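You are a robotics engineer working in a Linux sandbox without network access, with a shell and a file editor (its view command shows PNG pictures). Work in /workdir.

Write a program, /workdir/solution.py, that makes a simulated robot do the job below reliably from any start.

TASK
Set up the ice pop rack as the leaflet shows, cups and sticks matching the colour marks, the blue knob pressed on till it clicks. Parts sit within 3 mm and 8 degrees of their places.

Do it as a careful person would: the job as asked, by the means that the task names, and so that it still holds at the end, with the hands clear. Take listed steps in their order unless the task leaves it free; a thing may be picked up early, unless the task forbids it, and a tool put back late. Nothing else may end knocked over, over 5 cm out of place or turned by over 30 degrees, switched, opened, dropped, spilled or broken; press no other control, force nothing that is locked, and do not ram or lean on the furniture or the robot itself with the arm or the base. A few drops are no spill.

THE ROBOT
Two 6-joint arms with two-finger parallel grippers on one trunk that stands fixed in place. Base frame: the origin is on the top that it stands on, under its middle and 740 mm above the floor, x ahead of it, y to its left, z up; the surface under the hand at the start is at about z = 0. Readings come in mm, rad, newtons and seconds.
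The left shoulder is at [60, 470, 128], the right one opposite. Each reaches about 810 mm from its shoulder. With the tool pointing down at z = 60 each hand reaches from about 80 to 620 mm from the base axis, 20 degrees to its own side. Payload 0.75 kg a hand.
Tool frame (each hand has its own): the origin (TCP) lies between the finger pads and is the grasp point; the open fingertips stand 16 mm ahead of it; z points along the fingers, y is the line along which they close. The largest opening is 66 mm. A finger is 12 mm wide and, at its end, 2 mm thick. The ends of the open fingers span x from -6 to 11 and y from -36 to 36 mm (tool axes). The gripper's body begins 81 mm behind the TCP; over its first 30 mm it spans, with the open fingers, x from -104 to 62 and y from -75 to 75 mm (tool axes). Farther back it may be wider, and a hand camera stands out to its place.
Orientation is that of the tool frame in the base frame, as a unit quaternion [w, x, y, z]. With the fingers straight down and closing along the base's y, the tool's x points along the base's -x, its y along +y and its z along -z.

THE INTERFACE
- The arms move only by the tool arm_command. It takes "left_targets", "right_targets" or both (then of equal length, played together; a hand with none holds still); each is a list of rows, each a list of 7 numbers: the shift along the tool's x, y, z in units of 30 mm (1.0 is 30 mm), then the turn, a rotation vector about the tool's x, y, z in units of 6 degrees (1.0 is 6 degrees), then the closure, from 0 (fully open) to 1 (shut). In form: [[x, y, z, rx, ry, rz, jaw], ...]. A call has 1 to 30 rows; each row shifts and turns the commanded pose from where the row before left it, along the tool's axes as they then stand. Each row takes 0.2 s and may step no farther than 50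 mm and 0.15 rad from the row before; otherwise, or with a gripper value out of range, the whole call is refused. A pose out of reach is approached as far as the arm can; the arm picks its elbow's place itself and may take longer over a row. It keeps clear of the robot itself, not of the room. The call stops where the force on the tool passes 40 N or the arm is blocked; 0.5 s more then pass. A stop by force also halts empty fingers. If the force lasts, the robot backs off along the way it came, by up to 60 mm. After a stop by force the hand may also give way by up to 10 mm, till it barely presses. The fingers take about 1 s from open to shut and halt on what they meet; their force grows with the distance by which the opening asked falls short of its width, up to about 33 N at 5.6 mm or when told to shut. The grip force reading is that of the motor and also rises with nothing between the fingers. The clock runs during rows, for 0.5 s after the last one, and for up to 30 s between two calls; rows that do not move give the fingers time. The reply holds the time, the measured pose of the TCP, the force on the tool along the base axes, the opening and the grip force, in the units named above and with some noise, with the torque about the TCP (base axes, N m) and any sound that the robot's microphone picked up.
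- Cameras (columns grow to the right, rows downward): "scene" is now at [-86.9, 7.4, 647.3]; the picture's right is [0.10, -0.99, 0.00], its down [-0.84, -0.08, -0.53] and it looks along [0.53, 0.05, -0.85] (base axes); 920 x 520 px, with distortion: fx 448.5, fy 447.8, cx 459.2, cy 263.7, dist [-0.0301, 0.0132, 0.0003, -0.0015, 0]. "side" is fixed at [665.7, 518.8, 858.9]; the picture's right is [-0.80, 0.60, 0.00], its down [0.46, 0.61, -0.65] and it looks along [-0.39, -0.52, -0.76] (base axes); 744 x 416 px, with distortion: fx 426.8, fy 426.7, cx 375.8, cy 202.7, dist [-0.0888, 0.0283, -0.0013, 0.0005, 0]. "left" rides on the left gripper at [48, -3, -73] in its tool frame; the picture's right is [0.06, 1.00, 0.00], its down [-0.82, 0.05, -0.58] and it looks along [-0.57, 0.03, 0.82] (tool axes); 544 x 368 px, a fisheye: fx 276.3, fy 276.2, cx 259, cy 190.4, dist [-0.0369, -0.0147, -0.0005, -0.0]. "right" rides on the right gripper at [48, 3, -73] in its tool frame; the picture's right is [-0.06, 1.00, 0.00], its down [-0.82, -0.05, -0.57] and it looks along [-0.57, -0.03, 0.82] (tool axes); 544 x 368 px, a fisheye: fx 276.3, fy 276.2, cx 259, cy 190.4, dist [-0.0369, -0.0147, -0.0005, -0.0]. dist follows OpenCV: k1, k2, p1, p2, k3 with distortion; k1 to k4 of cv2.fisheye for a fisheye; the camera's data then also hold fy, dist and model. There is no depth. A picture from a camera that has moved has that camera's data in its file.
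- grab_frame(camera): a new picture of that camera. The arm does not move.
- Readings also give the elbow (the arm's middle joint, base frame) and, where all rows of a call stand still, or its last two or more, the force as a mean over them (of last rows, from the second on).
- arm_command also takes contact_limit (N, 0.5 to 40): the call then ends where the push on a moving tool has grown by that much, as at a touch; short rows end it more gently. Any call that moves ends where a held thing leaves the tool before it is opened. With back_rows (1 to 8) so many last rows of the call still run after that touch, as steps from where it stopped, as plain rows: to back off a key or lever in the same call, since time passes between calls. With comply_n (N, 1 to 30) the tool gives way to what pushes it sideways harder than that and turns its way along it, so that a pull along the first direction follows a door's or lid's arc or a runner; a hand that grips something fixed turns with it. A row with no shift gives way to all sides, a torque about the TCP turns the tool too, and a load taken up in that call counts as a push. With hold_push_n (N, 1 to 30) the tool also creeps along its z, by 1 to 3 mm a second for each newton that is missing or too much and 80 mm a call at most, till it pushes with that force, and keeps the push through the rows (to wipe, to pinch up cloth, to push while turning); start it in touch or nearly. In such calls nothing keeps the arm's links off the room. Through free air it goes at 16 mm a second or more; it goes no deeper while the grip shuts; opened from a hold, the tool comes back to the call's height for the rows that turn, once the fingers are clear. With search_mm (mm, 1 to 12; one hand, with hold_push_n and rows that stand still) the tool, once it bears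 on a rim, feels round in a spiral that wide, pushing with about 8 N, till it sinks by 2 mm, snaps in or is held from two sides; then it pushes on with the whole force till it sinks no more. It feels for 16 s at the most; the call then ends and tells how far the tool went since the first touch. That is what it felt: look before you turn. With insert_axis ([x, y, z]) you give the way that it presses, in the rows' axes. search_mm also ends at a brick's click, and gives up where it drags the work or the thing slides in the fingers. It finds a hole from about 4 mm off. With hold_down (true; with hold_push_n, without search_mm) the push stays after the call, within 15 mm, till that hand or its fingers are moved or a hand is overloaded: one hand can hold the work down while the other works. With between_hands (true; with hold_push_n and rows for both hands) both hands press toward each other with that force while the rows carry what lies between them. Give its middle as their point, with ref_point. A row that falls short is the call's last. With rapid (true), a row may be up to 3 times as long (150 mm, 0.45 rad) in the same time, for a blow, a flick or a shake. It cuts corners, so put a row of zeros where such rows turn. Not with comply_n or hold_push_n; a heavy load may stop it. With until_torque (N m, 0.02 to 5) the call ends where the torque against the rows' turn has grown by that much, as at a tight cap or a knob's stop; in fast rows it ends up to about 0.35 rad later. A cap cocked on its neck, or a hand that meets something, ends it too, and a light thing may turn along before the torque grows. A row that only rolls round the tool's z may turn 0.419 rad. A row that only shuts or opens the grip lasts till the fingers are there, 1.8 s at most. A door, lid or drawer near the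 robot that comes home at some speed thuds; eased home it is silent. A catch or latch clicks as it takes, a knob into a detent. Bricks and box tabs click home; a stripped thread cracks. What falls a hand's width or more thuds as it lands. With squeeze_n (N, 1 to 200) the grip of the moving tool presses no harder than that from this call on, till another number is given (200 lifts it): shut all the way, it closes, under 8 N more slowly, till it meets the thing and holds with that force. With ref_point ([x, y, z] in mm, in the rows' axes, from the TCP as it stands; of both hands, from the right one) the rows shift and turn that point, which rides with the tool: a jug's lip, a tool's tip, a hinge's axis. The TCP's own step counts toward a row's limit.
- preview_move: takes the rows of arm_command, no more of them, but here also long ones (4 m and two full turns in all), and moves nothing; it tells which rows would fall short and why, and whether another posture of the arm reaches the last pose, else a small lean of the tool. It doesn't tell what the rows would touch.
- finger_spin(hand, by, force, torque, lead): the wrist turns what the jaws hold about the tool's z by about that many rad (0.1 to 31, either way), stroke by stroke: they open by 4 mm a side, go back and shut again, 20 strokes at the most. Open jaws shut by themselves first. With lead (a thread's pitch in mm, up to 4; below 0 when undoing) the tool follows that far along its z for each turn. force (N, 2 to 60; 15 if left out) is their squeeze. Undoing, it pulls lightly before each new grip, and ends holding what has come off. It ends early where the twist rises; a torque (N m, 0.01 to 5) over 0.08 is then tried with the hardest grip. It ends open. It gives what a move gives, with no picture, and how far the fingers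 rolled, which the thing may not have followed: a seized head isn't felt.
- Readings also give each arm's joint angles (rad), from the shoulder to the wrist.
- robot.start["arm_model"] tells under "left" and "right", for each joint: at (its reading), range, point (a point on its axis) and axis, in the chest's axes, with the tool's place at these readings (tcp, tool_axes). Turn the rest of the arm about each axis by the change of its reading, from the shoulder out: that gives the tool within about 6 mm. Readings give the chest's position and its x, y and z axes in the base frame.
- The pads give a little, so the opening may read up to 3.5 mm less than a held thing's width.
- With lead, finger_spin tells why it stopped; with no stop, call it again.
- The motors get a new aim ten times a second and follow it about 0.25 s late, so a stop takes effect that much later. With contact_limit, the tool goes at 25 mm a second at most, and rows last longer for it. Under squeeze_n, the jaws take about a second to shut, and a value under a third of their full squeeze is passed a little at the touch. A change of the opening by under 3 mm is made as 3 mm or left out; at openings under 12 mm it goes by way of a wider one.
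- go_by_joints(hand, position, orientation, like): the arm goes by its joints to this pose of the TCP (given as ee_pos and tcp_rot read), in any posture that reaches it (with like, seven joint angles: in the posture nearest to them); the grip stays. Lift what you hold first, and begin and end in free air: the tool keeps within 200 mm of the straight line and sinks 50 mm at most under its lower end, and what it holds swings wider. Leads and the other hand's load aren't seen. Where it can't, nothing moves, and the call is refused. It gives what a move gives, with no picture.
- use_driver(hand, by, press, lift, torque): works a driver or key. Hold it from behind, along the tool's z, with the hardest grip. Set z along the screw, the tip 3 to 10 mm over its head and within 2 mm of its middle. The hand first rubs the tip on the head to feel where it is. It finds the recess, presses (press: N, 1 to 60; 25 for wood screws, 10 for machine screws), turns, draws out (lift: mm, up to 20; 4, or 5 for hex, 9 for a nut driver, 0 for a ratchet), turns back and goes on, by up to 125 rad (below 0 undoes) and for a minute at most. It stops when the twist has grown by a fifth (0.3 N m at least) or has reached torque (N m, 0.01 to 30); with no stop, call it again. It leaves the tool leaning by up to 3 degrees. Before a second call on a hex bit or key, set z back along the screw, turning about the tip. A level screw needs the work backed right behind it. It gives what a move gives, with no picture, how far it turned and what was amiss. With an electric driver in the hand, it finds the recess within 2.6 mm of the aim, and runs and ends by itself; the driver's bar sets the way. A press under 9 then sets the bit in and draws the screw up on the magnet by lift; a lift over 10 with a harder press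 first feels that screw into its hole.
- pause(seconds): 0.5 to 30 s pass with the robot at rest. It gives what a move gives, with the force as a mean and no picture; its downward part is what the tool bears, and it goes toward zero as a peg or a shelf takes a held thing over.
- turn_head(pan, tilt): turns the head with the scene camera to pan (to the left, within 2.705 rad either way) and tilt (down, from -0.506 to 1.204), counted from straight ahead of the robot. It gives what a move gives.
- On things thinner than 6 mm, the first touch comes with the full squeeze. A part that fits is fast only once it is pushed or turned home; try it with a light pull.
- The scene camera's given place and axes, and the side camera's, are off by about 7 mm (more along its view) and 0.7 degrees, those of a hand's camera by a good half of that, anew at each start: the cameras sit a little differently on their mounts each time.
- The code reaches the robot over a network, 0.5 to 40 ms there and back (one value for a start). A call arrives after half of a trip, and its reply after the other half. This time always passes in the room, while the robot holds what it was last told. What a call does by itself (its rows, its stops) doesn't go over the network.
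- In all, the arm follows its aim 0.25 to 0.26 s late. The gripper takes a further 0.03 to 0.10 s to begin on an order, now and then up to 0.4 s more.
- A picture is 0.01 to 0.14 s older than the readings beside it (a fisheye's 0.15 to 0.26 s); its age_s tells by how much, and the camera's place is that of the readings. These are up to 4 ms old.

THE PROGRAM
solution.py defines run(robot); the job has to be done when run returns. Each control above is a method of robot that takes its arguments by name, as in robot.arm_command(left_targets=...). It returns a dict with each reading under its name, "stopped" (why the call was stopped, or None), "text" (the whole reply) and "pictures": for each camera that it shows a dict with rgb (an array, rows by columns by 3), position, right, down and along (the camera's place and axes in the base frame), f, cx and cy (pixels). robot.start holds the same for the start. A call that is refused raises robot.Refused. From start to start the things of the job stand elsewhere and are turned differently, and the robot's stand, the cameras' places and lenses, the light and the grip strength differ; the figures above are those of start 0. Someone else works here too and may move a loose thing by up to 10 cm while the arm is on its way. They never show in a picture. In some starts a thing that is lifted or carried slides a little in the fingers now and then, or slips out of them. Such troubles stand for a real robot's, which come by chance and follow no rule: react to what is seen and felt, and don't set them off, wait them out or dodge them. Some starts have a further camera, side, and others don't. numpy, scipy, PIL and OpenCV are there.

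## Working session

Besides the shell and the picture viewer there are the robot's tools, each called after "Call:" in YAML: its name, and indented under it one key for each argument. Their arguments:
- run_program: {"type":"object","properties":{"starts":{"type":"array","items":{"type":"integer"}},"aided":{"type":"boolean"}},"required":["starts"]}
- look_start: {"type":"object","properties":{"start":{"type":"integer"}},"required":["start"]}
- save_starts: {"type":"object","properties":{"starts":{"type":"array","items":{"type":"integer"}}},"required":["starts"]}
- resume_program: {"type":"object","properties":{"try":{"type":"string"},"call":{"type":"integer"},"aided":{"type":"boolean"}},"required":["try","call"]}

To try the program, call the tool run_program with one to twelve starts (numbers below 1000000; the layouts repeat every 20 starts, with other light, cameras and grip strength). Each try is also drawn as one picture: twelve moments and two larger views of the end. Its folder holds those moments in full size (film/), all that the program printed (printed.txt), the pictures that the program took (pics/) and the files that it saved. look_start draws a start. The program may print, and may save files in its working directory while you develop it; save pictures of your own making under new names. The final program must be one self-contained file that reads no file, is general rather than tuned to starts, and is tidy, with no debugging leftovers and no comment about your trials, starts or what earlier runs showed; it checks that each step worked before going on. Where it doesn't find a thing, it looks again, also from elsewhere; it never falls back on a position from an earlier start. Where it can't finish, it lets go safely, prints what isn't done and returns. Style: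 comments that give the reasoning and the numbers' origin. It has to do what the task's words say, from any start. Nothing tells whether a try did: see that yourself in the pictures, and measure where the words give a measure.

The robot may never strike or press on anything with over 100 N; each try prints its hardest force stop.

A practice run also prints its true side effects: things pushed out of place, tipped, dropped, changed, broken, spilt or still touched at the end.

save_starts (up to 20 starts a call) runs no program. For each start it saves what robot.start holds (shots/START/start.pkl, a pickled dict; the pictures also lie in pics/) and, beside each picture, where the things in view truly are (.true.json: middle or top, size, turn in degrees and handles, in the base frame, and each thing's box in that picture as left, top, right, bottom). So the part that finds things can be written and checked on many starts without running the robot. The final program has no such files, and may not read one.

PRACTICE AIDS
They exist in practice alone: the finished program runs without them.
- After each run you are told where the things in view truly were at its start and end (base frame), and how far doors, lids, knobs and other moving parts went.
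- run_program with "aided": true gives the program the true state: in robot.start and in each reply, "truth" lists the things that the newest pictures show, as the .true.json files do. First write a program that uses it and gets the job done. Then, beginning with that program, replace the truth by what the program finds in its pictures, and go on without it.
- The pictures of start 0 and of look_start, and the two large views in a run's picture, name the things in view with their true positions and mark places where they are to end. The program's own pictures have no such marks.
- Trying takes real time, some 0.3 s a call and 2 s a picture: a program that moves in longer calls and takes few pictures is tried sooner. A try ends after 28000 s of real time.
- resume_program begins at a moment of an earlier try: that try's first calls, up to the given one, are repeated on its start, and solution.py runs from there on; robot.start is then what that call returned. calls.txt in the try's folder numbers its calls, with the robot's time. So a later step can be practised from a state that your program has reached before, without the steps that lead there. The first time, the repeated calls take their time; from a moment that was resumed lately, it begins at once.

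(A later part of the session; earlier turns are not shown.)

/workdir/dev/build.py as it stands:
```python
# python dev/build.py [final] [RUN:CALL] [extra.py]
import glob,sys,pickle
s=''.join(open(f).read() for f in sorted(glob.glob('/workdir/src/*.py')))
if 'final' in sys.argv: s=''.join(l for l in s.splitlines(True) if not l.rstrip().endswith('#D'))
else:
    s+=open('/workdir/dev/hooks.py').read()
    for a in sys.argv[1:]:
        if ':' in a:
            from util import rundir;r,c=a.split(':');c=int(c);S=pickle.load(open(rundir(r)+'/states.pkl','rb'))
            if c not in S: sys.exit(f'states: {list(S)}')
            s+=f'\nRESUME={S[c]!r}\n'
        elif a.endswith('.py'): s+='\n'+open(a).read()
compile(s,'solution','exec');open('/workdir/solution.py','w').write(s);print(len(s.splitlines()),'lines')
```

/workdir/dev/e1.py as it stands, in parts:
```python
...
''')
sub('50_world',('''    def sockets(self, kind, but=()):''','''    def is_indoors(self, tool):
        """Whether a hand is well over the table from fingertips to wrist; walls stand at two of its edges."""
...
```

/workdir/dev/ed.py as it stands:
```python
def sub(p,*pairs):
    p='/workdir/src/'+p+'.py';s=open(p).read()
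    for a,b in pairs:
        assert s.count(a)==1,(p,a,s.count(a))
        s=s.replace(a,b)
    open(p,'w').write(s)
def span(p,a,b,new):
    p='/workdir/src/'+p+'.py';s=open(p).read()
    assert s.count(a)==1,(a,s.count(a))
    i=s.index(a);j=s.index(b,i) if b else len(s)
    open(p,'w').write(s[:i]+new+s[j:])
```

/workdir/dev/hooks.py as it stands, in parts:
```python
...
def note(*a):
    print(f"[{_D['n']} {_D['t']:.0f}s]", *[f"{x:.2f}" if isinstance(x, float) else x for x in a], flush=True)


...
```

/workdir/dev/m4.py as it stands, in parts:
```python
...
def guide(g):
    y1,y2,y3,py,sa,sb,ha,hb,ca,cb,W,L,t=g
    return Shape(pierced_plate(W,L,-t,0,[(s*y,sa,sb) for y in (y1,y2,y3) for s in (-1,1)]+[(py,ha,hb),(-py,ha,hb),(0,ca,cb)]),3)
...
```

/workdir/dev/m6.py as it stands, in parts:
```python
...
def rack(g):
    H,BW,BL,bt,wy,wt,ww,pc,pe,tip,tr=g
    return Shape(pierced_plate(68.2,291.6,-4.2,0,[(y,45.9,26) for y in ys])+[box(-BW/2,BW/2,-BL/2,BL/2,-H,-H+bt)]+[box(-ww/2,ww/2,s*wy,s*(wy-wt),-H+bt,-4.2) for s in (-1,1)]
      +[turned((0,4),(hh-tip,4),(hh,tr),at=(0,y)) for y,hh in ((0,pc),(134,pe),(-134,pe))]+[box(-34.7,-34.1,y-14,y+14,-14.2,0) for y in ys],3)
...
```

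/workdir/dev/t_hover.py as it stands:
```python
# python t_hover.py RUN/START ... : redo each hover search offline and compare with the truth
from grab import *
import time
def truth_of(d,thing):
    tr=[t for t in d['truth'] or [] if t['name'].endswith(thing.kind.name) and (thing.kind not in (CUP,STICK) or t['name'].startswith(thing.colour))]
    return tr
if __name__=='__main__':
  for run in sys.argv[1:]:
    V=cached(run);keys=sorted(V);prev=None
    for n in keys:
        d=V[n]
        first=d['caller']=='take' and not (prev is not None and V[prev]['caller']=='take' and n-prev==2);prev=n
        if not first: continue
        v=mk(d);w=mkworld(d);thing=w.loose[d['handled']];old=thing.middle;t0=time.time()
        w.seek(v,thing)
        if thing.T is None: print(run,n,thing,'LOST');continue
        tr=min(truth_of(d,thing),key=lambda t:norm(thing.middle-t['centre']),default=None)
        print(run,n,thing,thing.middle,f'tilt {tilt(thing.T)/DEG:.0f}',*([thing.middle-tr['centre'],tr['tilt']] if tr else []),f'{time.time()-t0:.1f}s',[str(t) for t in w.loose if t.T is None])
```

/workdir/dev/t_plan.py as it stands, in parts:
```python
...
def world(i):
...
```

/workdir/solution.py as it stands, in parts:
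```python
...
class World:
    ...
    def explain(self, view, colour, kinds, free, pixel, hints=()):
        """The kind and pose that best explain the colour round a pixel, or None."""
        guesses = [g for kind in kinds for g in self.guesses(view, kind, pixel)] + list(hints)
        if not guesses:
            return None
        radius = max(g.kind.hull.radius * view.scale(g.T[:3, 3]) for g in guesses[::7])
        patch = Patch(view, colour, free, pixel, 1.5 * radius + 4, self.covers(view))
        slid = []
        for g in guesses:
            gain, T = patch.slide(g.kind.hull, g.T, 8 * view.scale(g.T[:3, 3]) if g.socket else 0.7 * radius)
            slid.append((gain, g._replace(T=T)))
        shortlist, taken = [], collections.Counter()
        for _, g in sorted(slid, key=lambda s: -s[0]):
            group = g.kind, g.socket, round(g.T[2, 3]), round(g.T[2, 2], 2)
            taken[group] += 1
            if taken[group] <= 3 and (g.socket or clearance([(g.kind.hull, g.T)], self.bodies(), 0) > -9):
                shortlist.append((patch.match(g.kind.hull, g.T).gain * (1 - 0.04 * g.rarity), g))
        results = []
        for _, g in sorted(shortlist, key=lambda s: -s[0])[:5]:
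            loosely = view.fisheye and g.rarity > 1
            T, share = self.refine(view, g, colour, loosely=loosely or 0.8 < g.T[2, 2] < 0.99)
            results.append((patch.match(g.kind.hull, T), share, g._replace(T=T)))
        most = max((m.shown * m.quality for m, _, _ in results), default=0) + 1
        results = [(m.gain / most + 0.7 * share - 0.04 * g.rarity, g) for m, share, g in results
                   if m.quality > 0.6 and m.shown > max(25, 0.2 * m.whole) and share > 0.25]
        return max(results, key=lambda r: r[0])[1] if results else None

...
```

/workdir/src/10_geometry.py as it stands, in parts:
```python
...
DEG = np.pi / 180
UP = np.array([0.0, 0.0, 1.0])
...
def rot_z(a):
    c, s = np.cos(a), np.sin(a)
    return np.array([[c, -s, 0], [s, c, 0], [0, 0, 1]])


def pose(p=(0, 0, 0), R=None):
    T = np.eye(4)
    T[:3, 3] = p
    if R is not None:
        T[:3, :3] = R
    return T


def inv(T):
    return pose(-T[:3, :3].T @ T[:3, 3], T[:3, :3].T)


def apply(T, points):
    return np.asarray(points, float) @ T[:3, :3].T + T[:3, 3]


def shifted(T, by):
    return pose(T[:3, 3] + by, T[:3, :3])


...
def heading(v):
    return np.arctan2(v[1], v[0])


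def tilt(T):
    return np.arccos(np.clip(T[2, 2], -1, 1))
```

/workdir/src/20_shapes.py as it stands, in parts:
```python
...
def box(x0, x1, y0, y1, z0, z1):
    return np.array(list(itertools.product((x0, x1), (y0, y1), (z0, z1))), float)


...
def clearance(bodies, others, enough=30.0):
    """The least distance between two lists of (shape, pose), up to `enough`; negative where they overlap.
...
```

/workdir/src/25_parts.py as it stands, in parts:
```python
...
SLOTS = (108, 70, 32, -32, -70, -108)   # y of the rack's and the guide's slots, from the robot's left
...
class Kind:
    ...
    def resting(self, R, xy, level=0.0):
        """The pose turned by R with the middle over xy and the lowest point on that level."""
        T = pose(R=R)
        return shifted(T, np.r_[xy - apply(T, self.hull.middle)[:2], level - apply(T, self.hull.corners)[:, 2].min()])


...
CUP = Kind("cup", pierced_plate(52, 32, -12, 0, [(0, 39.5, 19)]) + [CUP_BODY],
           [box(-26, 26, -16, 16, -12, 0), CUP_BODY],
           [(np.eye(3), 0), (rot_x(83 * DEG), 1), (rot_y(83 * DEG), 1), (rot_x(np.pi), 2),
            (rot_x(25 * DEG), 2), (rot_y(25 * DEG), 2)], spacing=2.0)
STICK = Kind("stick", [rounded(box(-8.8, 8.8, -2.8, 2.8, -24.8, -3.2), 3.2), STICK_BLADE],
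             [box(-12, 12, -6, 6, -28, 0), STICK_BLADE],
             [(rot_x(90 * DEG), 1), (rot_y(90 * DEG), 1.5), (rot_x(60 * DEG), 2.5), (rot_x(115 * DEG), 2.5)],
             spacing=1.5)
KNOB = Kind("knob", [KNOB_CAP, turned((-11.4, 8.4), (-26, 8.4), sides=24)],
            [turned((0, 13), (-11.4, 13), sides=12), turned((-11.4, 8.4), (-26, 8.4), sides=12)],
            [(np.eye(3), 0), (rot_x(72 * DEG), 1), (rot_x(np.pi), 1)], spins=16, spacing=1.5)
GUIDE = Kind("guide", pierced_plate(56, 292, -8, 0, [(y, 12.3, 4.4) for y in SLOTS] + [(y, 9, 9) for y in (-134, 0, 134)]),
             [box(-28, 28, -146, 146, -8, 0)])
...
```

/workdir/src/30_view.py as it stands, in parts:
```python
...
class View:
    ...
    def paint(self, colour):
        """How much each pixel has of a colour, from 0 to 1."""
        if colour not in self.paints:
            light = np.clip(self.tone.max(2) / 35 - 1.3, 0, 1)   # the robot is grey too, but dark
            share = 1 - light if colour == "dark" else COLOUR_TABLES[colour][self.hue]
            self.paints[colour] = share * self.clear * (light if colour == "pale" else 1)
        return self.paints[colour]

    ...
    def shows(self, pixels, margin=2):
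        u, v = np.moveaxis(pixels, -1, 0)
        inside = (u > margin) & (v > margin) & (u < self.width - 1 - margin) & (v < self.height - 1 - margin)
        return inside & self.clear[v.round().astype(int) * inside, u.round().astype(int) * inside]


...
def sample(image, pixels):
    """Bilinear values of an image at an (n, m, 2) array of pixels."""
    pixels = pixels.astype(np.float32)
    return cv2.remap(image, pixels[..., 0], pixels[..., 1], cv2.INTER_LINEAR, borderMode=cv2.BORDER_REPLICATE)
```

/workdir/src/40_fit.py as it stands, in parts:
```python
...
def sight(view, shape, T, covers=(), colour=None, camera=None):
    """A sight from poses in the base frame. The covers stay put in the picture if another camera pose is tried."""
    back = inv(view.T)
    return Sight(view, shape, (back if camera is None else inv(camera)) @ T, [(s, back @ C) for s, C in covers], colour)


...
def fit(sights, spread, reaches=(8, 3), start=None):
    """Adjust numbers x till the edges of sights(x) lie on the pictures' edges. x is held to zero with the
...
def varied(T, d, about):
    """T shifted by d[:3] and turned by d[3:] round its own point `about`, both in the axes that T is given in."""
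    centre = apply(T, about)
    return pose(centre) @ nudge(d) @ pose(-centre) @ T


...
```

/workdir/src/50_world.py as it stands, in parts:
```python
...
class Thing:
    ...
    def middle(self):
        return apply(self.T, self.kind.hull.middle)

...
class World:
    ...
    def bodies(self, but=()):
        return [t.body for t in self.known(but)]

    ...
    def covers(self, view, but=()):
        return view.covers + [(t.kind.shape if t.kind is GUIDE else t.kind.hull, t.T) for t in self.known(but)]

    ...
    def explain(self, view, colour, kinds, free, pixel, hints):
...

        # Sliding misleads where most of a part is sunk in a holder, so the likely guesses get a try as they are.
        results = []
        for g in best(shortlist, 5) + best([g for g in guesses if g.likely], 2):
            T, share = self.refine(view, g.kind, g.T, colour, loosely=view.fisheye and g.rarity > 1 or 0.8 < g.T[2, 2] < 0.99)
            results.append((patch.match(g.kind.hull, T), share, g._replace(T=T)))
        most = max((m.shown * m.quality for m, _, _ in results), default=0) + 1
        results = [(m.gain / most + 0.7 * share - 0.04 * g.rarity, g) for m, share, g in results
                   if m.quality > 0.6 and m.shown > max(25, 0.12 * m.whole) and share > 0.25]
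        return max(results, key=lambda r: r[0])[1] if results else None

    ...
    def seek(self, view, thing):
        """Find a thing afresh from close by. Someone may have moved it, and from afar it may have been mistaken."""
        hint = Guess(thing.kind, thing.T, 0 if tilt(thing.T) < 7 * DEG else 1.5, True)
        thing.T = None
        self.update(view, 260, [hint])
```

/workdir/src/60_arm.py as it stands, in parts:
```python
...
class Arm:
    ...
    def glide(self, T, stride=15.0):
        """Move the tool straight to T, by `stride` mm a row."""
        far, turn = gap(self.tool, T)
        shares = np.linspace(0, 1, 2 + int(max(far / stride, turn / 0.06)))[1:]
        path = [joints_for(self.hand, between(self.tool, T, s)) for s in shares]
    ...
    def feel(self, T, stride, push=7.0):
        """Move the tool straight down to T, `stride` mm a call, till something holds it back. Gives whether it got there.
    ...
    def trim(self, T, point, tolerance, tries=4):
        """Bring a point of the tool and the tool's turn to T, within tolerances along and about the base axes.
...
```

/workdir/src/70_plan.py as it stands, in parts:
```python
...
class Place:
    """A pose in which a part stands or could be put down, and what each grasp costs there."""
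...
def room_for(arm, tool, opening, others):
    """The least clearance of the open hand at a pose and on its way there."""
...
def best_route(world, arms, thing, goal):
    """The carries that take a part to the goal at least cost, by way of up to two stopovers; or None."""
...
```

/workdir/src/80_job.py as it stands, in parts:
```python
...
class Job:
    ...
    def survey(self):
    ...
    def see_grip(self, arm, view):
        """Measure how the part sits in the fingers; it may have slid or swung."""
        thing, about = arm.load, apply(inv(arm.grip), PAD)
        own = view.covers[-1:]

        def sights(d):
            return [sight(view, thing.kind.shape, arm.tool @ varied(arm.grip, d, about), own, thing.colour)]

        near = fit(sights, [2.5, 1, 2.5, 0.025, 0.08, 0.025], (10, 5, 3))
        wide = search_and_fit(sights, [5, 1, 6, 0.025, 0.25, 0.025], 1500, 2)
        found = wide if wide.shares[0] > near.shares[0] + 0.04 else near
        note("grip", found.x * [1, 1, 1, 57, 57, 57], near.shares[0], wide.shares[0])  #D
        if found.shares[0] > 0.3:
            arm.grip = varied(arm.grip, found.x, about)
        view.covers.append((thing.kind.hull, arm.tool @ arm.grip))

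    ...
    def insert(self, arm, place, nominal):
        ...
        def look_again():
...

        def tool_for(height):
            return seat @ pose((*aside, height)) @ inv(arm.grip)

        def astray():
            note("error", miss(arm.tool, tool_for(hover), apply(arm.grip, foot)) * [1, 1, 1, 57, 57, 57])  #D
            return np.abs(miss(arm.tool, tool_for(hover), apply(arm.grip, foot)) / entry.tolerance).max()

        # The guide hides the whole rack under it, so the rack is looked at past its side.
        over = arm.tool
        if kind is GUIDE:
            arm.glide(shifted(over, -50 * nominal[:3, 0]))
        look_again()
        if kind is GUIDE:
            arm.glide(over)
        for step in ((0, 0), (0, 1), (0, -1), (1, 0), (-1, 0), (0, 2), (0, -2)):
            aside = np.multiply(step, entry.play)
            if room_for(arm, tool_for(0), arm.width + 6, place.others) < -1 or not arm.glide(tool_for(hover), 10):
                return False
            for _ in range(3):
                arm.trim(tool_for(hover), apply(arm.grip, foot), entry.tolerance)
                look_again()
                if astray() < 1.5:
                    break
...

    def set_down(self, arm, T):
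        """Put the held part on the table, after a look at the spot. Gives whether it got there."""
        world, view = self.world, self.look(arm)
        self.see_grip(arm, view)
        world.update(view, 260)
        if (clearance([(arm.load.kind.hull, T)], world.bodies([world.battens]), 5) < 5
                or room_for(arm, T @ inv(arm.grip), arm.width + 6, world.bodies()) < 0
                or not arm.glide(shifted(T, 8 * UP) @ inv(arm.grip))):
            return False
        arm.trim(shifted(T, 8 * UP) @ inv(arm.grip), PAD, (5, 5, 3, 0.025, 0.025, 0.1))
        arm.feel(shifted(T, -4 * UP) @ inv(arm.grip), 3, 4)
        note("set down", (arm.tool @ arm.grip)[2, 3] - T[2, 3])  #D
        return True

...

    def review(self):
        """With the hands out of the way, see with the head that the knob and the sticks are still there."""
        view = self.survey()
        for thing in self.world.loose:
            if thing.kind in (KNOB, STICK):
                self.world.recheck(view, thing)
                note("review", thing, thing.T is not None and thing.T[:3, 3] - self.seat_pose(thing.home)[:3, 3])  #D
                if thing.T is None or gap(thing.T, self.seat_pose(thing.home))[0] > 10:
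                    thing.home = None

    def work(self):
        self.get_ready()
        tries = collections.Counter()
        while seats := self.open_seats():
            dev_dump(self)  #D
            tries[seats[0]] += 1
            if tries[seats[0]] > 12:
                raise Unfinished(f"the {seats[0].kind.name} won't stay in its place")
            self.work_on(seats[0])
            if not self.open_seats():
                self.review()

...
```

```bash
cd /workdir/dev; python - <<'E'
from ed import *
sub('50_world',('max(25, 0.12 * m.whole)','max(25, 0.2 * m.whole)'))
sub('80_job',('''        near = fit(sights, [2.5, 1, 2.5, 0.025, 0.08, 0.025], (10, 5, 3))''',
'''        # The knob is too short and round to show a small swing.
        near = fit(sights, [2.5, 1, 2.5, 0.025, 0.01 if thing.kind is KNOB else 0.08, 0.025], (10, 5, 3))'''))
span('80_job','    def review(self):','    def work(self):','''    def review(self):
        """With the hands out of the way, see with the head that the knob and the sticks still show over the guide."""
        view = self.survey()
        for thing in self.world.loose:
            if thing.kind in (KNOB, STICK):
                pixels = view.pixels(apply(thing.T, box(-4, 4, -3, 3, -6, 0)))
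                note("review", thing, sample(view.paint(thing.colour), pixels[None]).mean())  #D
                if view.shows(pixels).all() and sample(view.paint(thing.colour), pixels[None]).mean() < 0.3:
                    thing.home = None

''')
E
(time python t_survey.py 0 1 2 3 4 5 6 7 8 9 > /tmp/s1.txt) 2>&1 | grep real & python t_survey.py 10 11 12 13 14 15 16 17 18 19 > /tmp/s2.txt; wait; cat /tmp/s1.txt /tmp/s2.txt | cut -c1-330
```

```text
real	1m40.058s
0 ; rygygr ; [324. -55.] ; -0.5 ; leaf ; [514. -89.] ; -5 ; table ; -740.0 ; 590.0 ; -35.0 ; 760.0 ; 1.3+7.5s
1 ; rygygr ; [378. -49.] ; -0.3 ; leaf ; [555. -29.] ; 5 ; table ; -975.0 ; 650.0 ; -70.0 ; 970.0 ; 1.5+7.3s ; off red ice pop stick [27. -8. 23.] yaw -4 tilt 90/0
2 ; rygygr ; [399. -40.] ; 0.5 ; leaf ; [605. -21.] ; -8 ; table ; -735.0 ; 675.0 ; -50.0 ; 850.0 ; 1.4+7.2s ; MISS yellow ice pop stick [480.0, -240.0, 48.0] ; off green ice pop cup [22. 16. -1.] yaw 3 tilt 0/0 ; off yellow ice pop cup [16. 20. -0.] yaw 2 tilt 1/0 ; off red ice pop cup [21. 12.  0.] yaw 1 tilt 0/0 ; MISS red ic
3 ; rygygr ; [372.  37.] ; -0.6 ; leaf ; [535.  50.] ; 4 ; table ; -675.0 ; 780.0 ; -85.0 ; 815.0 ; 1.3+7.7s ; off red ice pop stick [-16. -14.   9.] yaw -0 tilt 0/0 ; MISS green ice pop stick [521.0, -304.0, 48.0] ; MISS red ice pop stick [534.0, -254.0, 48.0] ; off stick rest [-16. -14.   8.] yaw -1 tilt 1/0
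4 ; rygygr ; [324.   6.] ; 0.1 ; leaf ; [503. -14.] ; -8 ; table ; -685.0 ; 720.0 ; -115.0 ; 775.0 ; 1.5+8.9s
5 ; rygygr ; [371. -42.] ; -0.2 ; leaf ; [564. -85.] ; -6 ; table ; -705.0 ; 640.0 ; -60.0 ; 795.0 ; 1.4+9.2s ; off green ice pop cup [ 1. -1. -1.] yaw -15 tilt 0/0 ; MISS yellow ice pop cup [586.0, 212.0, 37.0] ; off green ice pop stick [-11.  22.  -3.] yaw -3 tilt 0/0 ; off red ice pop stick [-11.  20.  -3.] yaw -3 tilt 0/0 ; 
6 ; rygygr ; [391. -40.] ; 0.3 ; leaf ; [571.  55.] ; -11 ; table ; -735.0 ; 660.0 ; -55.0 ; 805.0 ; 1.7+7.8s ; off red ice pop cup [18. 14. -1.] yaw -10 tilt 0/0 ; MISS red ice pop stick [449.0, -316.0, 48.0] ; MISS lock knob [565.0, -378.0, 13.0] ; EXTRA the red stick [ 489. -319.   73.]
7 ; rygygr ; [ 329. -100.] ; -0.2 ; leaf ; [ 504. -122.] ; 3 ; table ; -800.0 ; 595.0 ; -120.0 ; 780.0 ; 1.5+7.4s
8 ; rygygr ; [371. -49.] ; -0.0 ; leaf ; [553. -49.] ; 6 ; table ; -750.0 ; 645.0 ; -75.0 ; 815.0 ; 1.5+9.5s ; MISS yellow ice pop cup [448.0, 422.0, 37.0]
9 ; rygygr ; [386. -52.] ; 0.5 ; leaf ; [ 529. -138.] ; -6 ; table ; -760.0 ; 625.0 ; -60.0 ; 840.0 ; 1.4+8.3s
10 ; rygygr ; [370. -43.] ; 0.4 ; leaf ; [472.  12.] ; 0 ; table ; -740.0 ; 655.0 ; -80.0 ; 810.0 ; 1.2+7.5s
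11 ; rygygr ; [370. -52.] ; -0.5 ; leaf ; [ 530. -121.] ; -2 ; table ; -755.0 ; 640.0 ; -80.0 ; 775.0 ; 1.5+8.4s ; off red ice pop cup [  1.   1. -12.] yaw 7 tilt 25/17
12 ; rygygr ; [388. -50.] ; -0.2 ; leaf ; [559.  30.] ; -5 ; table ; -750.0 ; 635.0 ; -60.0 ; 840.0 ; 1.4+8.0s ; MISS red ice pop stick [506.0, -330.0, 48.0]
13 ; rygygr ; [ 383. -149.] ; -0.3 ; leaf ; [ 555. -233.] ; -2 ; table ; -840.0 ; 535.0 ; -60.0 ; 835.0 ; 1.2+7.9s
14 ; rygygr ; [331.  50.] ; -0.6 ; leaf ; [516.  63.] ; 7 ; table ; -640.0 ; 755.0 ; -95.0 ; 775.0 ; 1.6+8.3s
15 ; rygygr ; [384.  59.] ; -0.1 ; leaf ; [581.  79.] ; 4 ; table ; -635.0 ; 825.0 ; -65.0 ; 820.0 ; 1.5+8.6s ; MISS red ice pop stick [506.0, -261.0, 48.0]
16 ; rygygr ; [393.  42.] ; -0.7 ; leaf ; [582.  71.] ; 10 ; table ; -660.0 ; 745.0 ; -60.0 ; 845.0 ; 1.4+7.9s ; off red ice pop cup [23. -5. -1.] yaw 4 tilt 0/0 ; MISS yellow ice pop stick [540.0, -176.0, 48.0] ; off yellow ice pop cup [24. -3. -0.] yaw -8 tilt 0/0 ; off red ice pop stick [-4. -5. 39.] yaw 74 tilt 115/0
17 ; rygygr ; [311.  -1.] ; 0.2 ; leaf ; [499.  65.] ; 9 ; table ; -685.0 ; 690.0 ; -95.0 ; 745.0 ; 1.2+7.4s
18 ; rygygr ; [385.  51.] ; -0.4 ; leaf ; [555.  68.] ; 0 ; table ; -650.0 ; 765.0 ; -15.0 ; 835.0 ; 1.6+8.8s
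19 ; rygygr ; [381.  12.] ; 0.8 ; leaf ; [569. -45.] ; -1 ; table ; -675.0 ; 715.0 ; -60.0 ; 825.0 ; 1.4+8.6s
```

```bash
cd /workdir/dev; cat > t_drop.py <<'E'
# python t_drop.py kind N layouts... : routes for a part that has fallen somewhere between its start and its seat
import sys,time
from t_plan import *
kindname,N=sys.argv[1],int(sys.argv[2])
for i in map(int,sys.argv[3:]):
    w,arms=world(i);rng=np.random.default_rng(i)
    seats=[(CUP,c,y,12,w.rack) for c,y in zip(w.marks,SLOTS)]+[(GUIDE,'pale',0,20,w.rack),(KNOB,'blue',0,46,w.guide)]+[(STICK,c,y,48,w.guide) for c,y in zip(w.marks,SLOTS)]
    for kind,c,y,z,holder in seats:
        ts=[t for t in w.loose if t.kind is kind and t.colour==c and not t.home];T=w.rack.T@pose((0,y,z))
        t=max(ts,key=lambda t:t.middle[1])
        if kind.name==kindname:
            a=t.middle[:2]
            for k in range(N):
                while 1:
                    xy=a+(T[:2,3]-a)*rng.uniform()+rng.normal(0,40,2)
                    R=kind.lies[rng.choice({'stick':[0],'cup':[1,1,1,2,3],'knob':[1,1,2],'guide':[0]}[kindname])][0]
                    t.T=kind.resting(rot_z(rng.uniform(0,7))@R,xy)
                    room=clearance([t.body],w.bodies([t]),60)
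                    if room>1: break
                t0=time.time();r=best_route(w,arms,t,Place(w,t,T,holder))
                print(i,y,np.round(xy),f'tilt {tilt(t.T)/DEG:.0f} head {heading(t.T[:,2])/DEG:.0f} room {room:.0f} {time.time()-t0:.0f}s','NONE' if not r else ' > '.join(f"{c.arm.hand[0]}{c.grasp.width}@{c.grasp.lean/DEG:.0f}->{c.place.holder.kind.name if c.place.holder else round(tilt(c.end)/DEG)}" for c in r)+f'({sum(c.cost for c in r):.0f})',flush=True)
        t.T=T;t.home=True
E
timeout 550 python t_drop.py stick 2 1 > /tmp/s1.txt & timeout 550 python t_drop.py stick 2 15 > /tmp/s2.txt; wait; cat /tmp/s1.txt /tmp/s2.txt
```

```text
1 108 [455. -94.] tilt 90 head -70 room 15 3s NONE
1 108 [ 444. -266.] tilt 90 head 15 room 10 3s NONE
1 70 [ 471. -105.] tilt 90 head 160 room 5 2s r24@110->90 > l24@50->guide > r24@20->guide(14)
1 70 [482. -11.] tilt 90 head -74 room 43 1s r24@60->guide > r24@20->guide(13)
1 32 [ 314. -320.] tilt 90 head -115 room 6 3s NONE
1 32 [ 344. -228.] tilt 90 head -50 room 1 3s NONE
1 -32 [ 337. -308.] tilt 90 head -127 room 4 3s NONE
1 -32 [ 278. -166.] tilt 90 head -79 room 4 3s NONE
1 -70 [ 484. -278.] tilt 90 head -132 room 28 3s NONE
1 -70 [ 482. -123.] tilt 90 head 151 room 14 3s r24@-100->90 > r24@50->stick rest > r24@10->guide(12)
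1 -108 [ 258. -310.] tilt 90 head -60 room 36 3s NONE
1 -108 [ 238. -363.] tilt 90 head -13 room 5 2s NONE
15 108 [450. -28.] tilt 90 head -72 room 9 3s NONE
15 108 [489. -93.] tilt 90 head -112 room 25 3s NONE
15 70 [510. -59.] tilt 90 head -71 room 49 3s r24@80->90 > r24@50->guide > l24@10->guide(13)
15 70 [ 401. -155.] tilt 90 head -21 room 17 3s r24@90->90 > r24@50->guide > l24@10->guide(11)
15 32 [335. -87.] tilt 90 head -172 room 1 0s r24@50->guide(9)
15 32 [ 301. -153.] tilt 90 head -9 room 3 2s NONE
15 -32 [ 279. -154.] tilt 90 head 24 room 8 2s NONE
15 -32 [ 348. -232.] tilt 90 head -6 room 34 3s r24@80->90 > r24@50->guide > r24@20->guide(11)
15 -70 [ 549. -247.] tilt 90 head 180 room 43 2s NONE
15 -70 [ 559. -167.] tilt 90 head -82 room 10 2s NONE
15 -108 [ 320. -147.] tilt 90 head 175 room 16 2s NONE
15 -108 [ 371. -265.] tilt 90 head -20 room 44 2s r24@90->90 > r24@50->stick rest > r24@10->guide(11)
```

```bash
cd /workdir; grep -v feel runs/011_start1/printed.txt | sed -n 18,60p | cut -c1-200; grep -h "SLIPPED" runs/*/printed.txt | cut -c1-250
```

```text
[18 52s] ===== the red cup [212.51 391.84  35.84] 108 [('left', 52, 10, 1.5)]
[21 72s] hover [208.47 388.39  36.21] tilt 0 true off [-0.53 -1.61 -0.79] 0
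[21 72s] seen off by [-2.28 -4.69  0.42 -0.3  -0.3   1.13]
[23 74s] near [208.69 388.71  36.49] tilt 1 true off [-0.31 -1.29 -0.51] 0
[23 74s] seen off by [0.16 0.21 0.28 0.27 0.15 0.09]
[26 77s] at grasp [ 0.71  0.57 -0.18  0.22 -0.16 -0.08]
[27 79s] width 50.70 [ 1.01  0.47  0.12  0.22 -0.16 -0.08]
[30 85s] grip [ 0.05  0.03 -0.25 -0.24 -0.09  0.16] 0.69 0.69
[30 85s] holder [-0.03  0.13  0.06 -0.18 -0.1  -0.03] 0.76 [0.1  0.15 0.43]
[35 91s] grip [-0.   -0.01  0.01 -0.06  0.   -0.  ] 0.69 0.69
[35 91s] holder [-0.02 -0.1   1.34  0.13 -0.12 -0.03] 0.70 [0.08 0.09 0.27]
[35 91s] error [ 0.3   0.16  0.74  0.72  0.03 -0.03]
[40 96s] down [ 0.64 -0.37 53.21] [-2.2, 4.6, 2.1]
[44 100s] down [ 1.19 -0.94  7.75] [1.8, -3.9, 5.2]
[47 102s] down [ 1.34 -1.79  6.85] [2.8, -0.2, 15.8]
[51 107s] grip [ 1.45 -0.04  6.09  0.46  0.42 -0.05] 0.43 0.68
[51 107s] holder [ 0.07  0.54  1.4   0.24 -0.03 -0.21] 0.70 [0.08 0.09 0.25]
[51 107s] error [ 0.85  0.88  5.29  0.09 -0.29  0.15]
[56 112s] grip [-0.02  0.02 -0.14  0.57 -0.62  0.19] 0.68 0.68
[56 112s] holder [ 0.01  0.19  0.8   0.16 -0.05  0.02] 0.73 [0.08 0.09 0.26]
[56 112s] error [ 0.25  1.    1.08  0.72 -0.64  0.35]
[58 114s] down [ 0.81  2.41 62.78] [10.0, -9.9, 14.5]
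[62 117s] grip [ 0.01  0.   -0.07 -0.11  1.98 -0.16] 0.66 0.66
[62 117s] holder [ 0.07  0.54  1.11  0.07 -0.24 -0.04] 0.71 [0.09 0.12 0.3 ]
[62 117s] error [-0.26 -3.06 -0.45 -2.34 -0.02 -0.33]
[64 119s] grip [-0.01 -0.02  0.03 -0.46  0.05 -0.06] 0.69 0.69
[64 119s] holder [ 0.3  -0.37  0.42 -0.06 -0.32 -0.04] 0.70 [0.09 0.14 0.31]
[64 119s] error [-1.4  -1.49 -1.44 -0.08  0.55 -0.18]
[66 121s] down [ 1.73 -3.83 63.56] [8.0, -9.8, 15.2]
[69 123s] grip [-0.01  0.   -0.02  0.76  0.28  0.23] 0.67 0.67
[69 123s] holder [ 0.21  0.24  0.92  0.02 -0.25 -0.  ] 0.68 [0.08 0.13 0.3 ]
[69 123s] error [ 1.69  0.26  0.8  -0.36 -0.62  0.22]
[73 127s] down [ 5.7  -1.21 62.57] [0.4, -3.4, 12.9]
[76 130s] grip [ 0.01 -0.01 -0.1  -0.46  0.92 -0.14] 0.65 0.65
[76 130s] holder [-0.25  0.09  0.51  0.16 -0.06 -0.02] 0.72 [0.08 0.12 0.31]
[76 130s] error [-0.92 -0.78 -1.58 -0.58  0.51 -0.3 ]
[80 133s] down [-2.8   0.74 54.25] [2.2, -3.3, 6.3]
[85 138s] down [-0.03  0.59  7.51] [4.3, -3.3, 6.1]
[88 141s] down [0.27 0.09 1.53] [10.7, -8.0, 12.3]
[91 144s] holder [ 0.02  0.39  1.28  0.14 -0.1   0.04] 0.74 [0.06 0.08 0.15]
[91 144s] share 0.86
[91 144s] check the red cup [-0.92  0.37  0.26] 0.91 -0.47 0.18
[91 144s] ===== the yellow cup [167.27 257.12  34.58] 70 [('left', 52, -10, 1.6)]
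[152 242s] SLIPPED 
```

```bash
cd /workdir; grep -l "SLIPPED" runs/*/printed.txt; f=$(grep -l "SLIPPED" runs/*/printed.txt | head -1); grep -v feel $f | grep -B8 -A14 SLIPPED | cut -c1-200; cd dev; python - <<'E'
from ed import *
span('80_job','''        for step in ((0, 0), (0, 1), (0, -1)''','''    def set_down''','''        steps, end = [(0, 0), (0, 1), (0, -1), (1, 0), (-1, 0), (0, 2), (0, -2)], 6 if kind is KNOB else 0
        for _ in range(len(steps)):
            aside = np.multiply(steps[0], entry.play)
            if room_for(arm, tool_for(0), arm.width + 6, place.others) < -1 or not arm.glide(tool_for(hover), 10):
                return False
            for _ in range(3):
                arm.trim(tool_for(hover), apply(arm.grip, foot), entry.tolerance)
                look_again()
                if astray() < 1.5:
                    break
            # Short strides where it enters and where it lands. The knob stops short: it has to be pressed.
            for goal, stride in ((max(entry.height - 8, end + 2), 4), (end + 8, 12), (end, 4)):
                if height() > goal + 1 and not arm.feel(tool_for(goal), stride):
                    break
                note("down", apply(inv(seat) @ arm.tool @ arm.grip, foot) - foot, arm.reply[arm.hand + "_contact_force"])  #D
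            if height() > end + 4:
                note("held back", apply(inv(seat) @ arm.tool @ arm.grip, foot) - foot, arm.reply[arm.hand + "_contact_force"])  #D
                look_again()   # it may be home all the same, if it has slid down in the fingers
            if height() < end + 4:
                return True
            if height() > entry.height - 8:
                steps.pop(0)
            arm.glide(shifted(arm.tool, (hover - height()) * UP), 10)
        return False

''')
sub('80_job',('''        def astray():''','''        def height():
            return (apply(inv(seat) @ arm.tool @ arm.grip, foot) - foot)[2]

        def astray():'''),
('''        def tool_for(height):
            return seat @ pose((*aside, height)) @ inv(arm.grip)''','''        def tool_for(z):
            return seat @ pose((*aside, z)) @ inv(arm.grip)'''),
('''        own = view.covers[-1:]

        def sights(d):
            return [sight(view, thing.kind.shape, arm.tool @ varied(arm.grip, d, about), own, thing.colour)]
''','''        covers = view.covers[-1:] + [(t.kind.shape, t.T) for t in (self.world.rack, self.world.guide) if t.T is not None]

        def sights(d):
            return [sight(view, thing.kind.shape, arm.tool @ varied(arm.grip, d, about), covers, thing.colour)]
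'''))
E
python build.py 11/15:246
```

```text
runs/009_start1/printed.txt
[141 219s] ===== the green cup [129.35  77.27  36.94] -70 [('right', 52, 0, np.float64(1.1))]
[144 231s] hover [128.46  77.36  37.57] tilt 1 true off [-0.54 -0.64  0.57] 0
[144 231s] seen off by [ 0.26  1.55  0.63 -1.04  0.1   0.02]
[146 233s] near [129.14  76.7   37.47] tilt 2 true off [ 0.14 -1.3   0.47] 0
[146 233s] seen off by [-0.31 -0.38 -0.11 -0.32  0.66  0.07]
[149 236s] at grasp [ 0.86  0.26  0.32  0.27 -0.17 -0.16]
[150 237s] width 51.00 [ 0.86  0.29  0.4   0.39 -0.17 -0.16]
[152 242s] stop stopped in row 12 (right hand): the held thing left the tool; the commanded pose is now the measured one
[152 242s] SLIPPED 
[155 248s] survey lost []
[155 248s] ===== the green cup [161.97 132.82  12.43] -70 [('left', 52, -60, np.float64(6.0)), ('right', 52, 0, np.float64(1.0))]
[157 259s] hover [161.19 131.21  11.58] tilt 83 true off [ 0.19 -1.79 -1.42] 84
[157 259s] seen off by [-1.6   0.61 -1.49  0.1  -0.75  0.11]
[159 261s] near [161.78 131.72  12.66] tilt 83 true off [ 0.78 -1.28 -0.34] 84
[159 261s] seen off by [ 0.09 -1.    0.48 -0.04 -0.92 -0.53]
[164 266s] at grasp [-0.67  3.31 -0.36  0.2   0.03 -0.37]
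[168 270s] width 51.00 [ 0.34  0.19 -0.17 -0.8  -0.03  0.04]
[172 280s] grip [-1.17  0.04 -0.89  1.04 -0.08  0.04] 0.70 0.70
[179 287s] set down 1.09
[181 290s] ===== the green cup [  89.5  -141.73   38.09] -70 [('right', 52, 0, np.float64(1.0))]
[184 300s] hover [  88.78 -140.37   37.69] tilt 0 true off [-3.22 -0.37  0.69] 0
[184 300s] seen off by [ 1.29 -0.29 -0.39 -0.83 -0.02 -0.35]
[186 302s] near [  89.74 -139.96   36.73] tilt 1 true off [-2.26  0.04 -0.27] 0
2024 lines
```

Call:
resume_program:
  try: "011_start15"
  call: 246
  aided: true

```text
start 15: the program ran to its end; ended at 831 s after 393 calls; force stops 0; side effects: none; picture: runs/012_start15/film.png
truly, at the start (base frame, mm): red ice pop cup middle [464.0, 271.0, 37.0], turned 169.0 degrees; red ice pop stick middle [311.0, -310.0, 48.0], turned -91.0 degrees; yellow ice pop cup middle [74.0, 309.0, 37.0], turned -21.0 degrees; yellow ice pop stick middle [501.0, -209.0, 48.0], turned -84.0 degrees; green ice pop cup middle [128.0, 91.0, 37.0], turned 85.0 degrees; green ice pop stick middle [313.0, -206.0, 48.0], turned -91.0 degrees; yellow ice pop cup middle [103.0, 161.0, 37.0], turned 39.0 degrees; yellow ice pop stick middle [312.0, -258.0, 48.0], turned -91.0 degrees; green ice pop cup middle [472.0, 198.0, 37.0], turned 59.0 degrees; green ice pop stick middle [511.0, -313.0, 48.0], turned -84.0 degrees; red ice pop cup middle [143.0, 256.0, 37.0], turned -96.0 degrees; red ice pop stick middle [506.0, -261.0, 48.0], turned -84.0 degrees; stick guide middle [266.0, 31.0, 18.0], turned -89.0 degrees; lock knob middle [172.0, -239.0, 13.0], turned 107.0 degrees; stick rest middle [312.0, -258.0, 31.0], turned -91.0 degrees; wooden rest middle [266.0, 31.0, 7.0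], turned -89.0 degrees
truly, at the end (base frame, mm): red ice pop cup middle [380.0, 158.0, 49.0], turned 90.0 degrees; red ice pop stick middle [379.0, -60.0, 80.0], turned -90.0 degrees; yellow ice pop cup middle [380.0, 120.0, 49.0], turned -91.0 degrees; yellow ice pop stick middle [381.0, 119.0, 80.0], turned -92.0 degrees; green ice pop cup middle [380.0, -20.0, 49.0], turned 90.0 degrees; green ice pop stick middle [381.0, 80.0, 80.0], turned -90.0 degrees; yellow ice pop cup middle [380.0, 18.0, 49.0], turned -90.0 degrees; yellow ice pop stick middle [381.0, 18.0, 80.0], turned -90.0 degrees; green ice pop cup middle [380.0, 82.0, 49.0], turned 90.0 degrees; green ice pop stick middle [381.0, -20.0, 80.0], turned -90.0 degrees; red ice pop cup middle [379.0, -58.0, 49.0], turned 90.0 degrees; red ice pop stick middle [380.0, 158.0, 80.0], turned -91.0 degrees; stick guide middle [380.0, 49.0, 90.0], turned -90.0 degrees; lock knob middle [380.0, 50.0, 108.0], turned 83.0 degrees; cup rest middle [270.0, 355.0, 33.0], turned -90.0 degrees; cup rest middle [385.0, 355.0, 33.0], turned -90.0 degrees
7s] holder [ 0.26 -1.04  1.71 -0.02  0.02 -0.08] 0.90 [0.55 0.37 1.35]
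[357 787s] share 0.65
[357 787s] check the green stick [ 0.98  1.11 -0.18] 1.27 0.78 0.41
[357 787s] ===== the red stick [ 301.66 -314.33   47.82] -108 [('right', 24, 10, 0.3)]
[359 791s] hover [ 305.25 -313.75   47.12] tilt 0 true off [-5.75 -4.75 -0.88] 0
[359 791s] seen off by [-3.49 -0.73 -0.7  -0.08  0.08  1.77]
[361 793s] near [ 305.15 -313.53   47.35] tilt 0 true off [-5.85 -4.53 -0.65] 0
[361 793s] seen off by [-0.   -0.28  0.23  0.08 -0.15  0.09]
[361 793s] feel 0.00 0.00 21.68 [1.8, 0.1, 7.0]
[362 794s] feel 7.00 6.52 21.68 [0.8, 1.1, 5.9]
[363 795s] feel 14.00 13.97 21.68 [2.2, -0.8, 6.8]
[364 796s] at grasp [-1.02  0.71  0.01  0.06  0.15  0.09]
[365 797s] width 22.90 [-0.73  0.32  0.51  0.07  0.16  0.01]
[368 803s] grip [-0.3  -0.07 -1.   -0.06 -1.19  0.27] 0.62 0.61
[368 803s] holder [ 0.02 -1.53  2.89 -0.03  0.02 -0.21] 0.83 [0.38 0.32 0.72]
[374 810s] grip [-0.12 -0.05  0.5  -0.2   0.89 -0.25] 0.63 0.63
[374 810s] holder [-0.1  -1.37  2.78 -0.07  0.04 -0.03] 0.89 [0.39 0.33 0.84]
[374 810s] error [ 0.43  0.59 -1.5   0.96 -0.02 -0.23]
[379 814s] grip [-0.13 -0.03  0.37 -0.15  0.88 -0.14] 0.61 0.61
[379 814s] holder [-0.12 -1.37  3.09 -0.07  0.01 -0.17] 0.88 [0.39 0.33 0.82]
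[379 814s] error [-0.73  0.19  1.11  1.92 -0.47  0.1 ]
[379 814s] feel 0.00 0.00 12.14 [-11.3, -14.0, -6.1]
[380 816s] feel 4.00 3.28 12.14 [15.6, 19.2, 6.4]
[381 817s] feel 8.00 7.85 12.14 [16.1, 19.5, 4.6]
[382 818s] down [-0.03 -0.3  48.2 ] [16.5, 18.9, 5.1]
[382 818s] feel 0.00 0.00 40.20 [16.5, 18.9, 5.1]
[383 819s] feel 12.00 11.63 40.20 [2.3, 4.3, 6.6]
[384 820s] feel 24.00 21.53 40.20 [1.7, 3.9, 5.9]
[385 820s] feel 36.00 33.83 40.20 [2.1, 3.4, 6.5]
[386 821s] down [-0.29 -0.78  7.77] [3.1, 4.1, 6.7]
[386 821s] feel 0.00 0.00 7.78 [3.1, 4.1, 6.7]
[387 822s] feel 4.00 3.42 7.78 [0.6, 0.4, 5.0]
[388 823s] down [-0.49 -0.64  0.26] [-3.1, -2.8, 0.7]
[391 826s] holder [-0.13 -1.41  3.38 -0.06 -0.02  0.02] 0.83 [0.45 0.41 1.29]
[391 826s] share 0.86
[391 826s] check the red stick [-0.    0.47 -2.19] 0.85 2.08 0.22
[393 831s] survey lost []
[393 831s] review the red stick 0.9994956
[393 831s] review the yellow stick 0.99858075
[393 831s] review the green stick 0.8721094
[393 831s] review the red stick 0.98478365
[393 831s] review the yellow stick 0.9030478
[393 831s] review the green stick 0.99913955
[393 831s] review the knob 0.99946284
The rack is set up.
[393 831s] real 804.56 cpu 28.49 pictures 63
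```

```bash
cd /workdir; grep -v feel runs/012_start15/printed.txt | egrep "press|SOUND|=====|held back|error|check|CHECK|SLIP|stop" | cut -c1-200
```

```text
[0 368s] ===== the knob [ 168.3  -243.51   13.15] 0 [('right', 26, 20, 0.5)]
[15 393s] error [-0.37  0.12 -1.34 -0.23 -0.14  0.3 ]
[23 401s] press 8 [379.69  45.58 129.72] [8.0, 15.0, 19.0] [-0.36, 0.08, 0.01] [-2.51  2.94 16.96 -7.   -5.32  1.22]
[24 402s] press 12 [379.57  45.48 129.51] [-12.9, -17.8, 8.3] [0.29, -0.11, 0.01] [-2.16 17.51 14.34 -9.4   0.19 -2.53]
[25 403s] press 16 [379.68  45.68 129.31] [5.8, 11.2, 23.3] [-0.29, 0.27, 0.02] [ -2.2   28.27  19.05 -10.43   1.15  -2.63]
[26 403s] press 20 [379.49  45.78 129.12] [3.9, 8.5, 26.2] [-0.07, 0.17, -0.05] [-3.39 41.92 18.35 -8.94  5.67 -1.01]
[27 404s] SOUND ['heard: snap']
[27 404s] press 24 [379.19  45.87 128.33] [8.2, 15.6, 36.1] [-0.41, 0.2, -0.01] [ -3.33  50.31  26.06 -11.67   2.39  -1.09]
[31 408s] check the knob [-0.79 -0.26  1.28] 0.65 -1.38 0.21
[31 408s] ===== the red stick [ 502.82 -267.4    46.6 ] 108 [('right', 24, 20, 0.5), ('left', 24, 10, 0.4)]
[49 432s] error [ 0.54  1.57  1.09  1.72 -0.57  0.31]
[54 437s] error [ 2.35  1.55  3.56  2.2  -0.74  0.13]
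[59 442s] error [ 0.26 -1.63 -1.03  1.1   0.11 -0.45]
[63 446s] held back [-1.39 -2.89 56.47] [16.5, 21.7, 9.0]
[67 448s] error [-0.25  0.49 -0.19  0.75 -0.08 -0.11]
[69 450s] error [-0.13  0.12 -0.04  1.34 -0.17 -0.72]
[84 466s] ===== the red stick [379.78  11.3   81.86] 108 [('left', 24, 10, 0.5)]
[102 494s] error [-1.12  0.94 -1.26  0.76 -0.26 -0.73]
[105 496s] error [-0.48 -0.53 -0.72  0.32 -0.15  0.12]
[107 498s] error [-0.18  0.62 -0.27  0.49 -0.35  0.34]
[123 514s] check the red stick [-0.8  -0.27 -0.61] 0.80 0.66 1.07
[123 514s] ===== the yellow stick [ 495.64 -214.9    46.91] 70 [('right', 24, 10, 0.3), ('left', 24, 20, 0.7)]
[142 542s] error [-1.74 -0.    2.26  0.17 -0.08  0.16]
[147 547s] error [-0.53 -2.23  0.55 -0.25  0.3  -0.54]
[152 552s] error [ 1.59  1.81  0.39  0.33 -0.03  0.06]
[171 571s] ===== the yellow stick [379.77 -26.13  82.3 ] 70 [('left', 24, 20, 0.7)]
[193 604s] error [ 1.13  0.89 -1.21  1.85 -0.24  0.43]
[198 609s] error [ 0.27  0.57 -1.31  2.61 -0.29 -0.03]
[203 614s] error [-0.59  0.25  0.56  1.85 -0.47 -0.65]
[217 627s] check the yellow stick [ 0.49 -0.7   0.33] 0.91 0.11 0.08
[217 627s] ===== the green stick [ 305.5  -211.38   47.67] 32 [('right', 24, 30, 2.2)]
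[237 658s] error [ 0.72 -1.48  2.77 -0.47  0.2  -0.88]
[240 661s] error [ 0.29  0.76  0.34 -0.99  0.18 -0.14]
[245 666s] error [-2.57 -3.11  0.84 -0.24  1.   -1.05]
[249 670s] held back [-2.33 -1.35 56.55] [18.5, 26.7, 9.7]
[253 672s] error [-0.7   0.41 -1.24 -0.3   0.18 -0.08]
[277 696s] check the green stick [ 0.93  0.33 -0.24] 0.92 0.43 1.55
[277 696s] ===== the yellow stick [ 305.95 -264.27   48.01] -32 [('right', 24, 20, 1.0)]
[296 722s] error [-1.45 -3.24 -1.37 -0.77  0.26  0.38]
[300 725s] error [-0.11 -0.1  -1.64 -0.49  0.18 -0.12]
[317 742s] check the yellow stick [1.07 0.87 0.5 ] 1.43 0.33 0.52
[317 742s] ===== the green stick [ 507.67 -318.84   46.59] -70 [('right', 24, 10, 0.5)]
[335 766s] error [ 0.15  0.88  0.74  0.96 -0.04  0.18]
[337 767s] error [-0.76 -1.38 -0.17 -0.68  0.15  0.39]
[342 772s] error [-0.68 -0.92 -2.11 -0.45  0.18 -0.3 ]
[357 787s] check the green stick [ 0.98  1.11 -0.18] 1.27 0.78 0.41
[357 787s] ===== the red stick [ 301.66 -314.33   47.82] -108 [('right', 24, 10, 0.3)]
[374 810s] error [ 0.43  0.59 -1.5   0.96 -0.02 -0.23]
[379 814s] error [-0.73  0.19  1.11  1.92 -0.47  0.1 ]
[391 826s] check the red stick [-0.    0.47 -2.19] 0.85 2.08 0.22
```

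View /workdir/runs/012_start15/film.png

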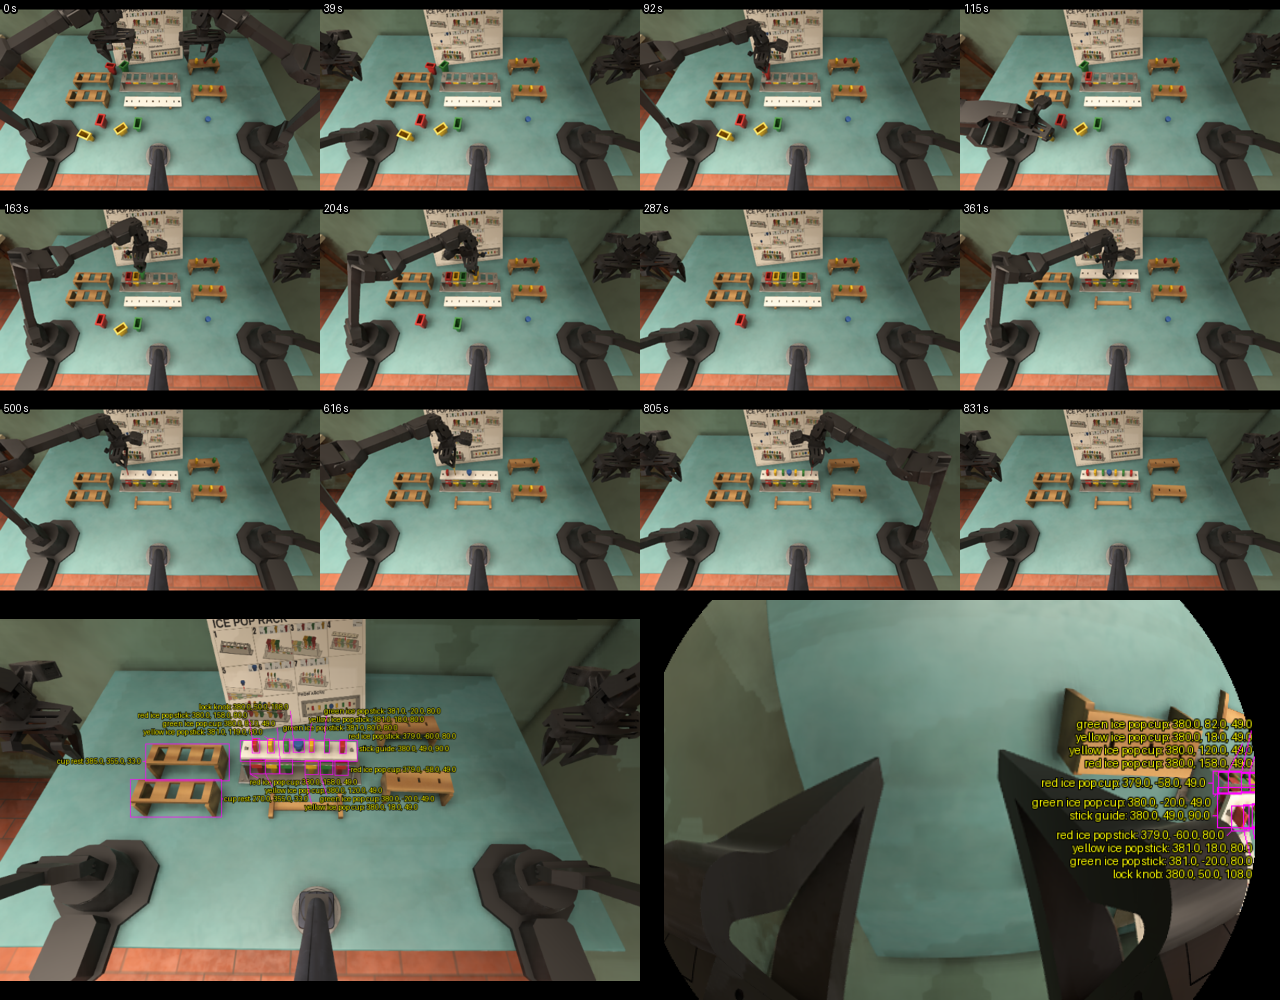

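```bash
cd /workdir
python dev/build.py
```

```text
2022 lines
```

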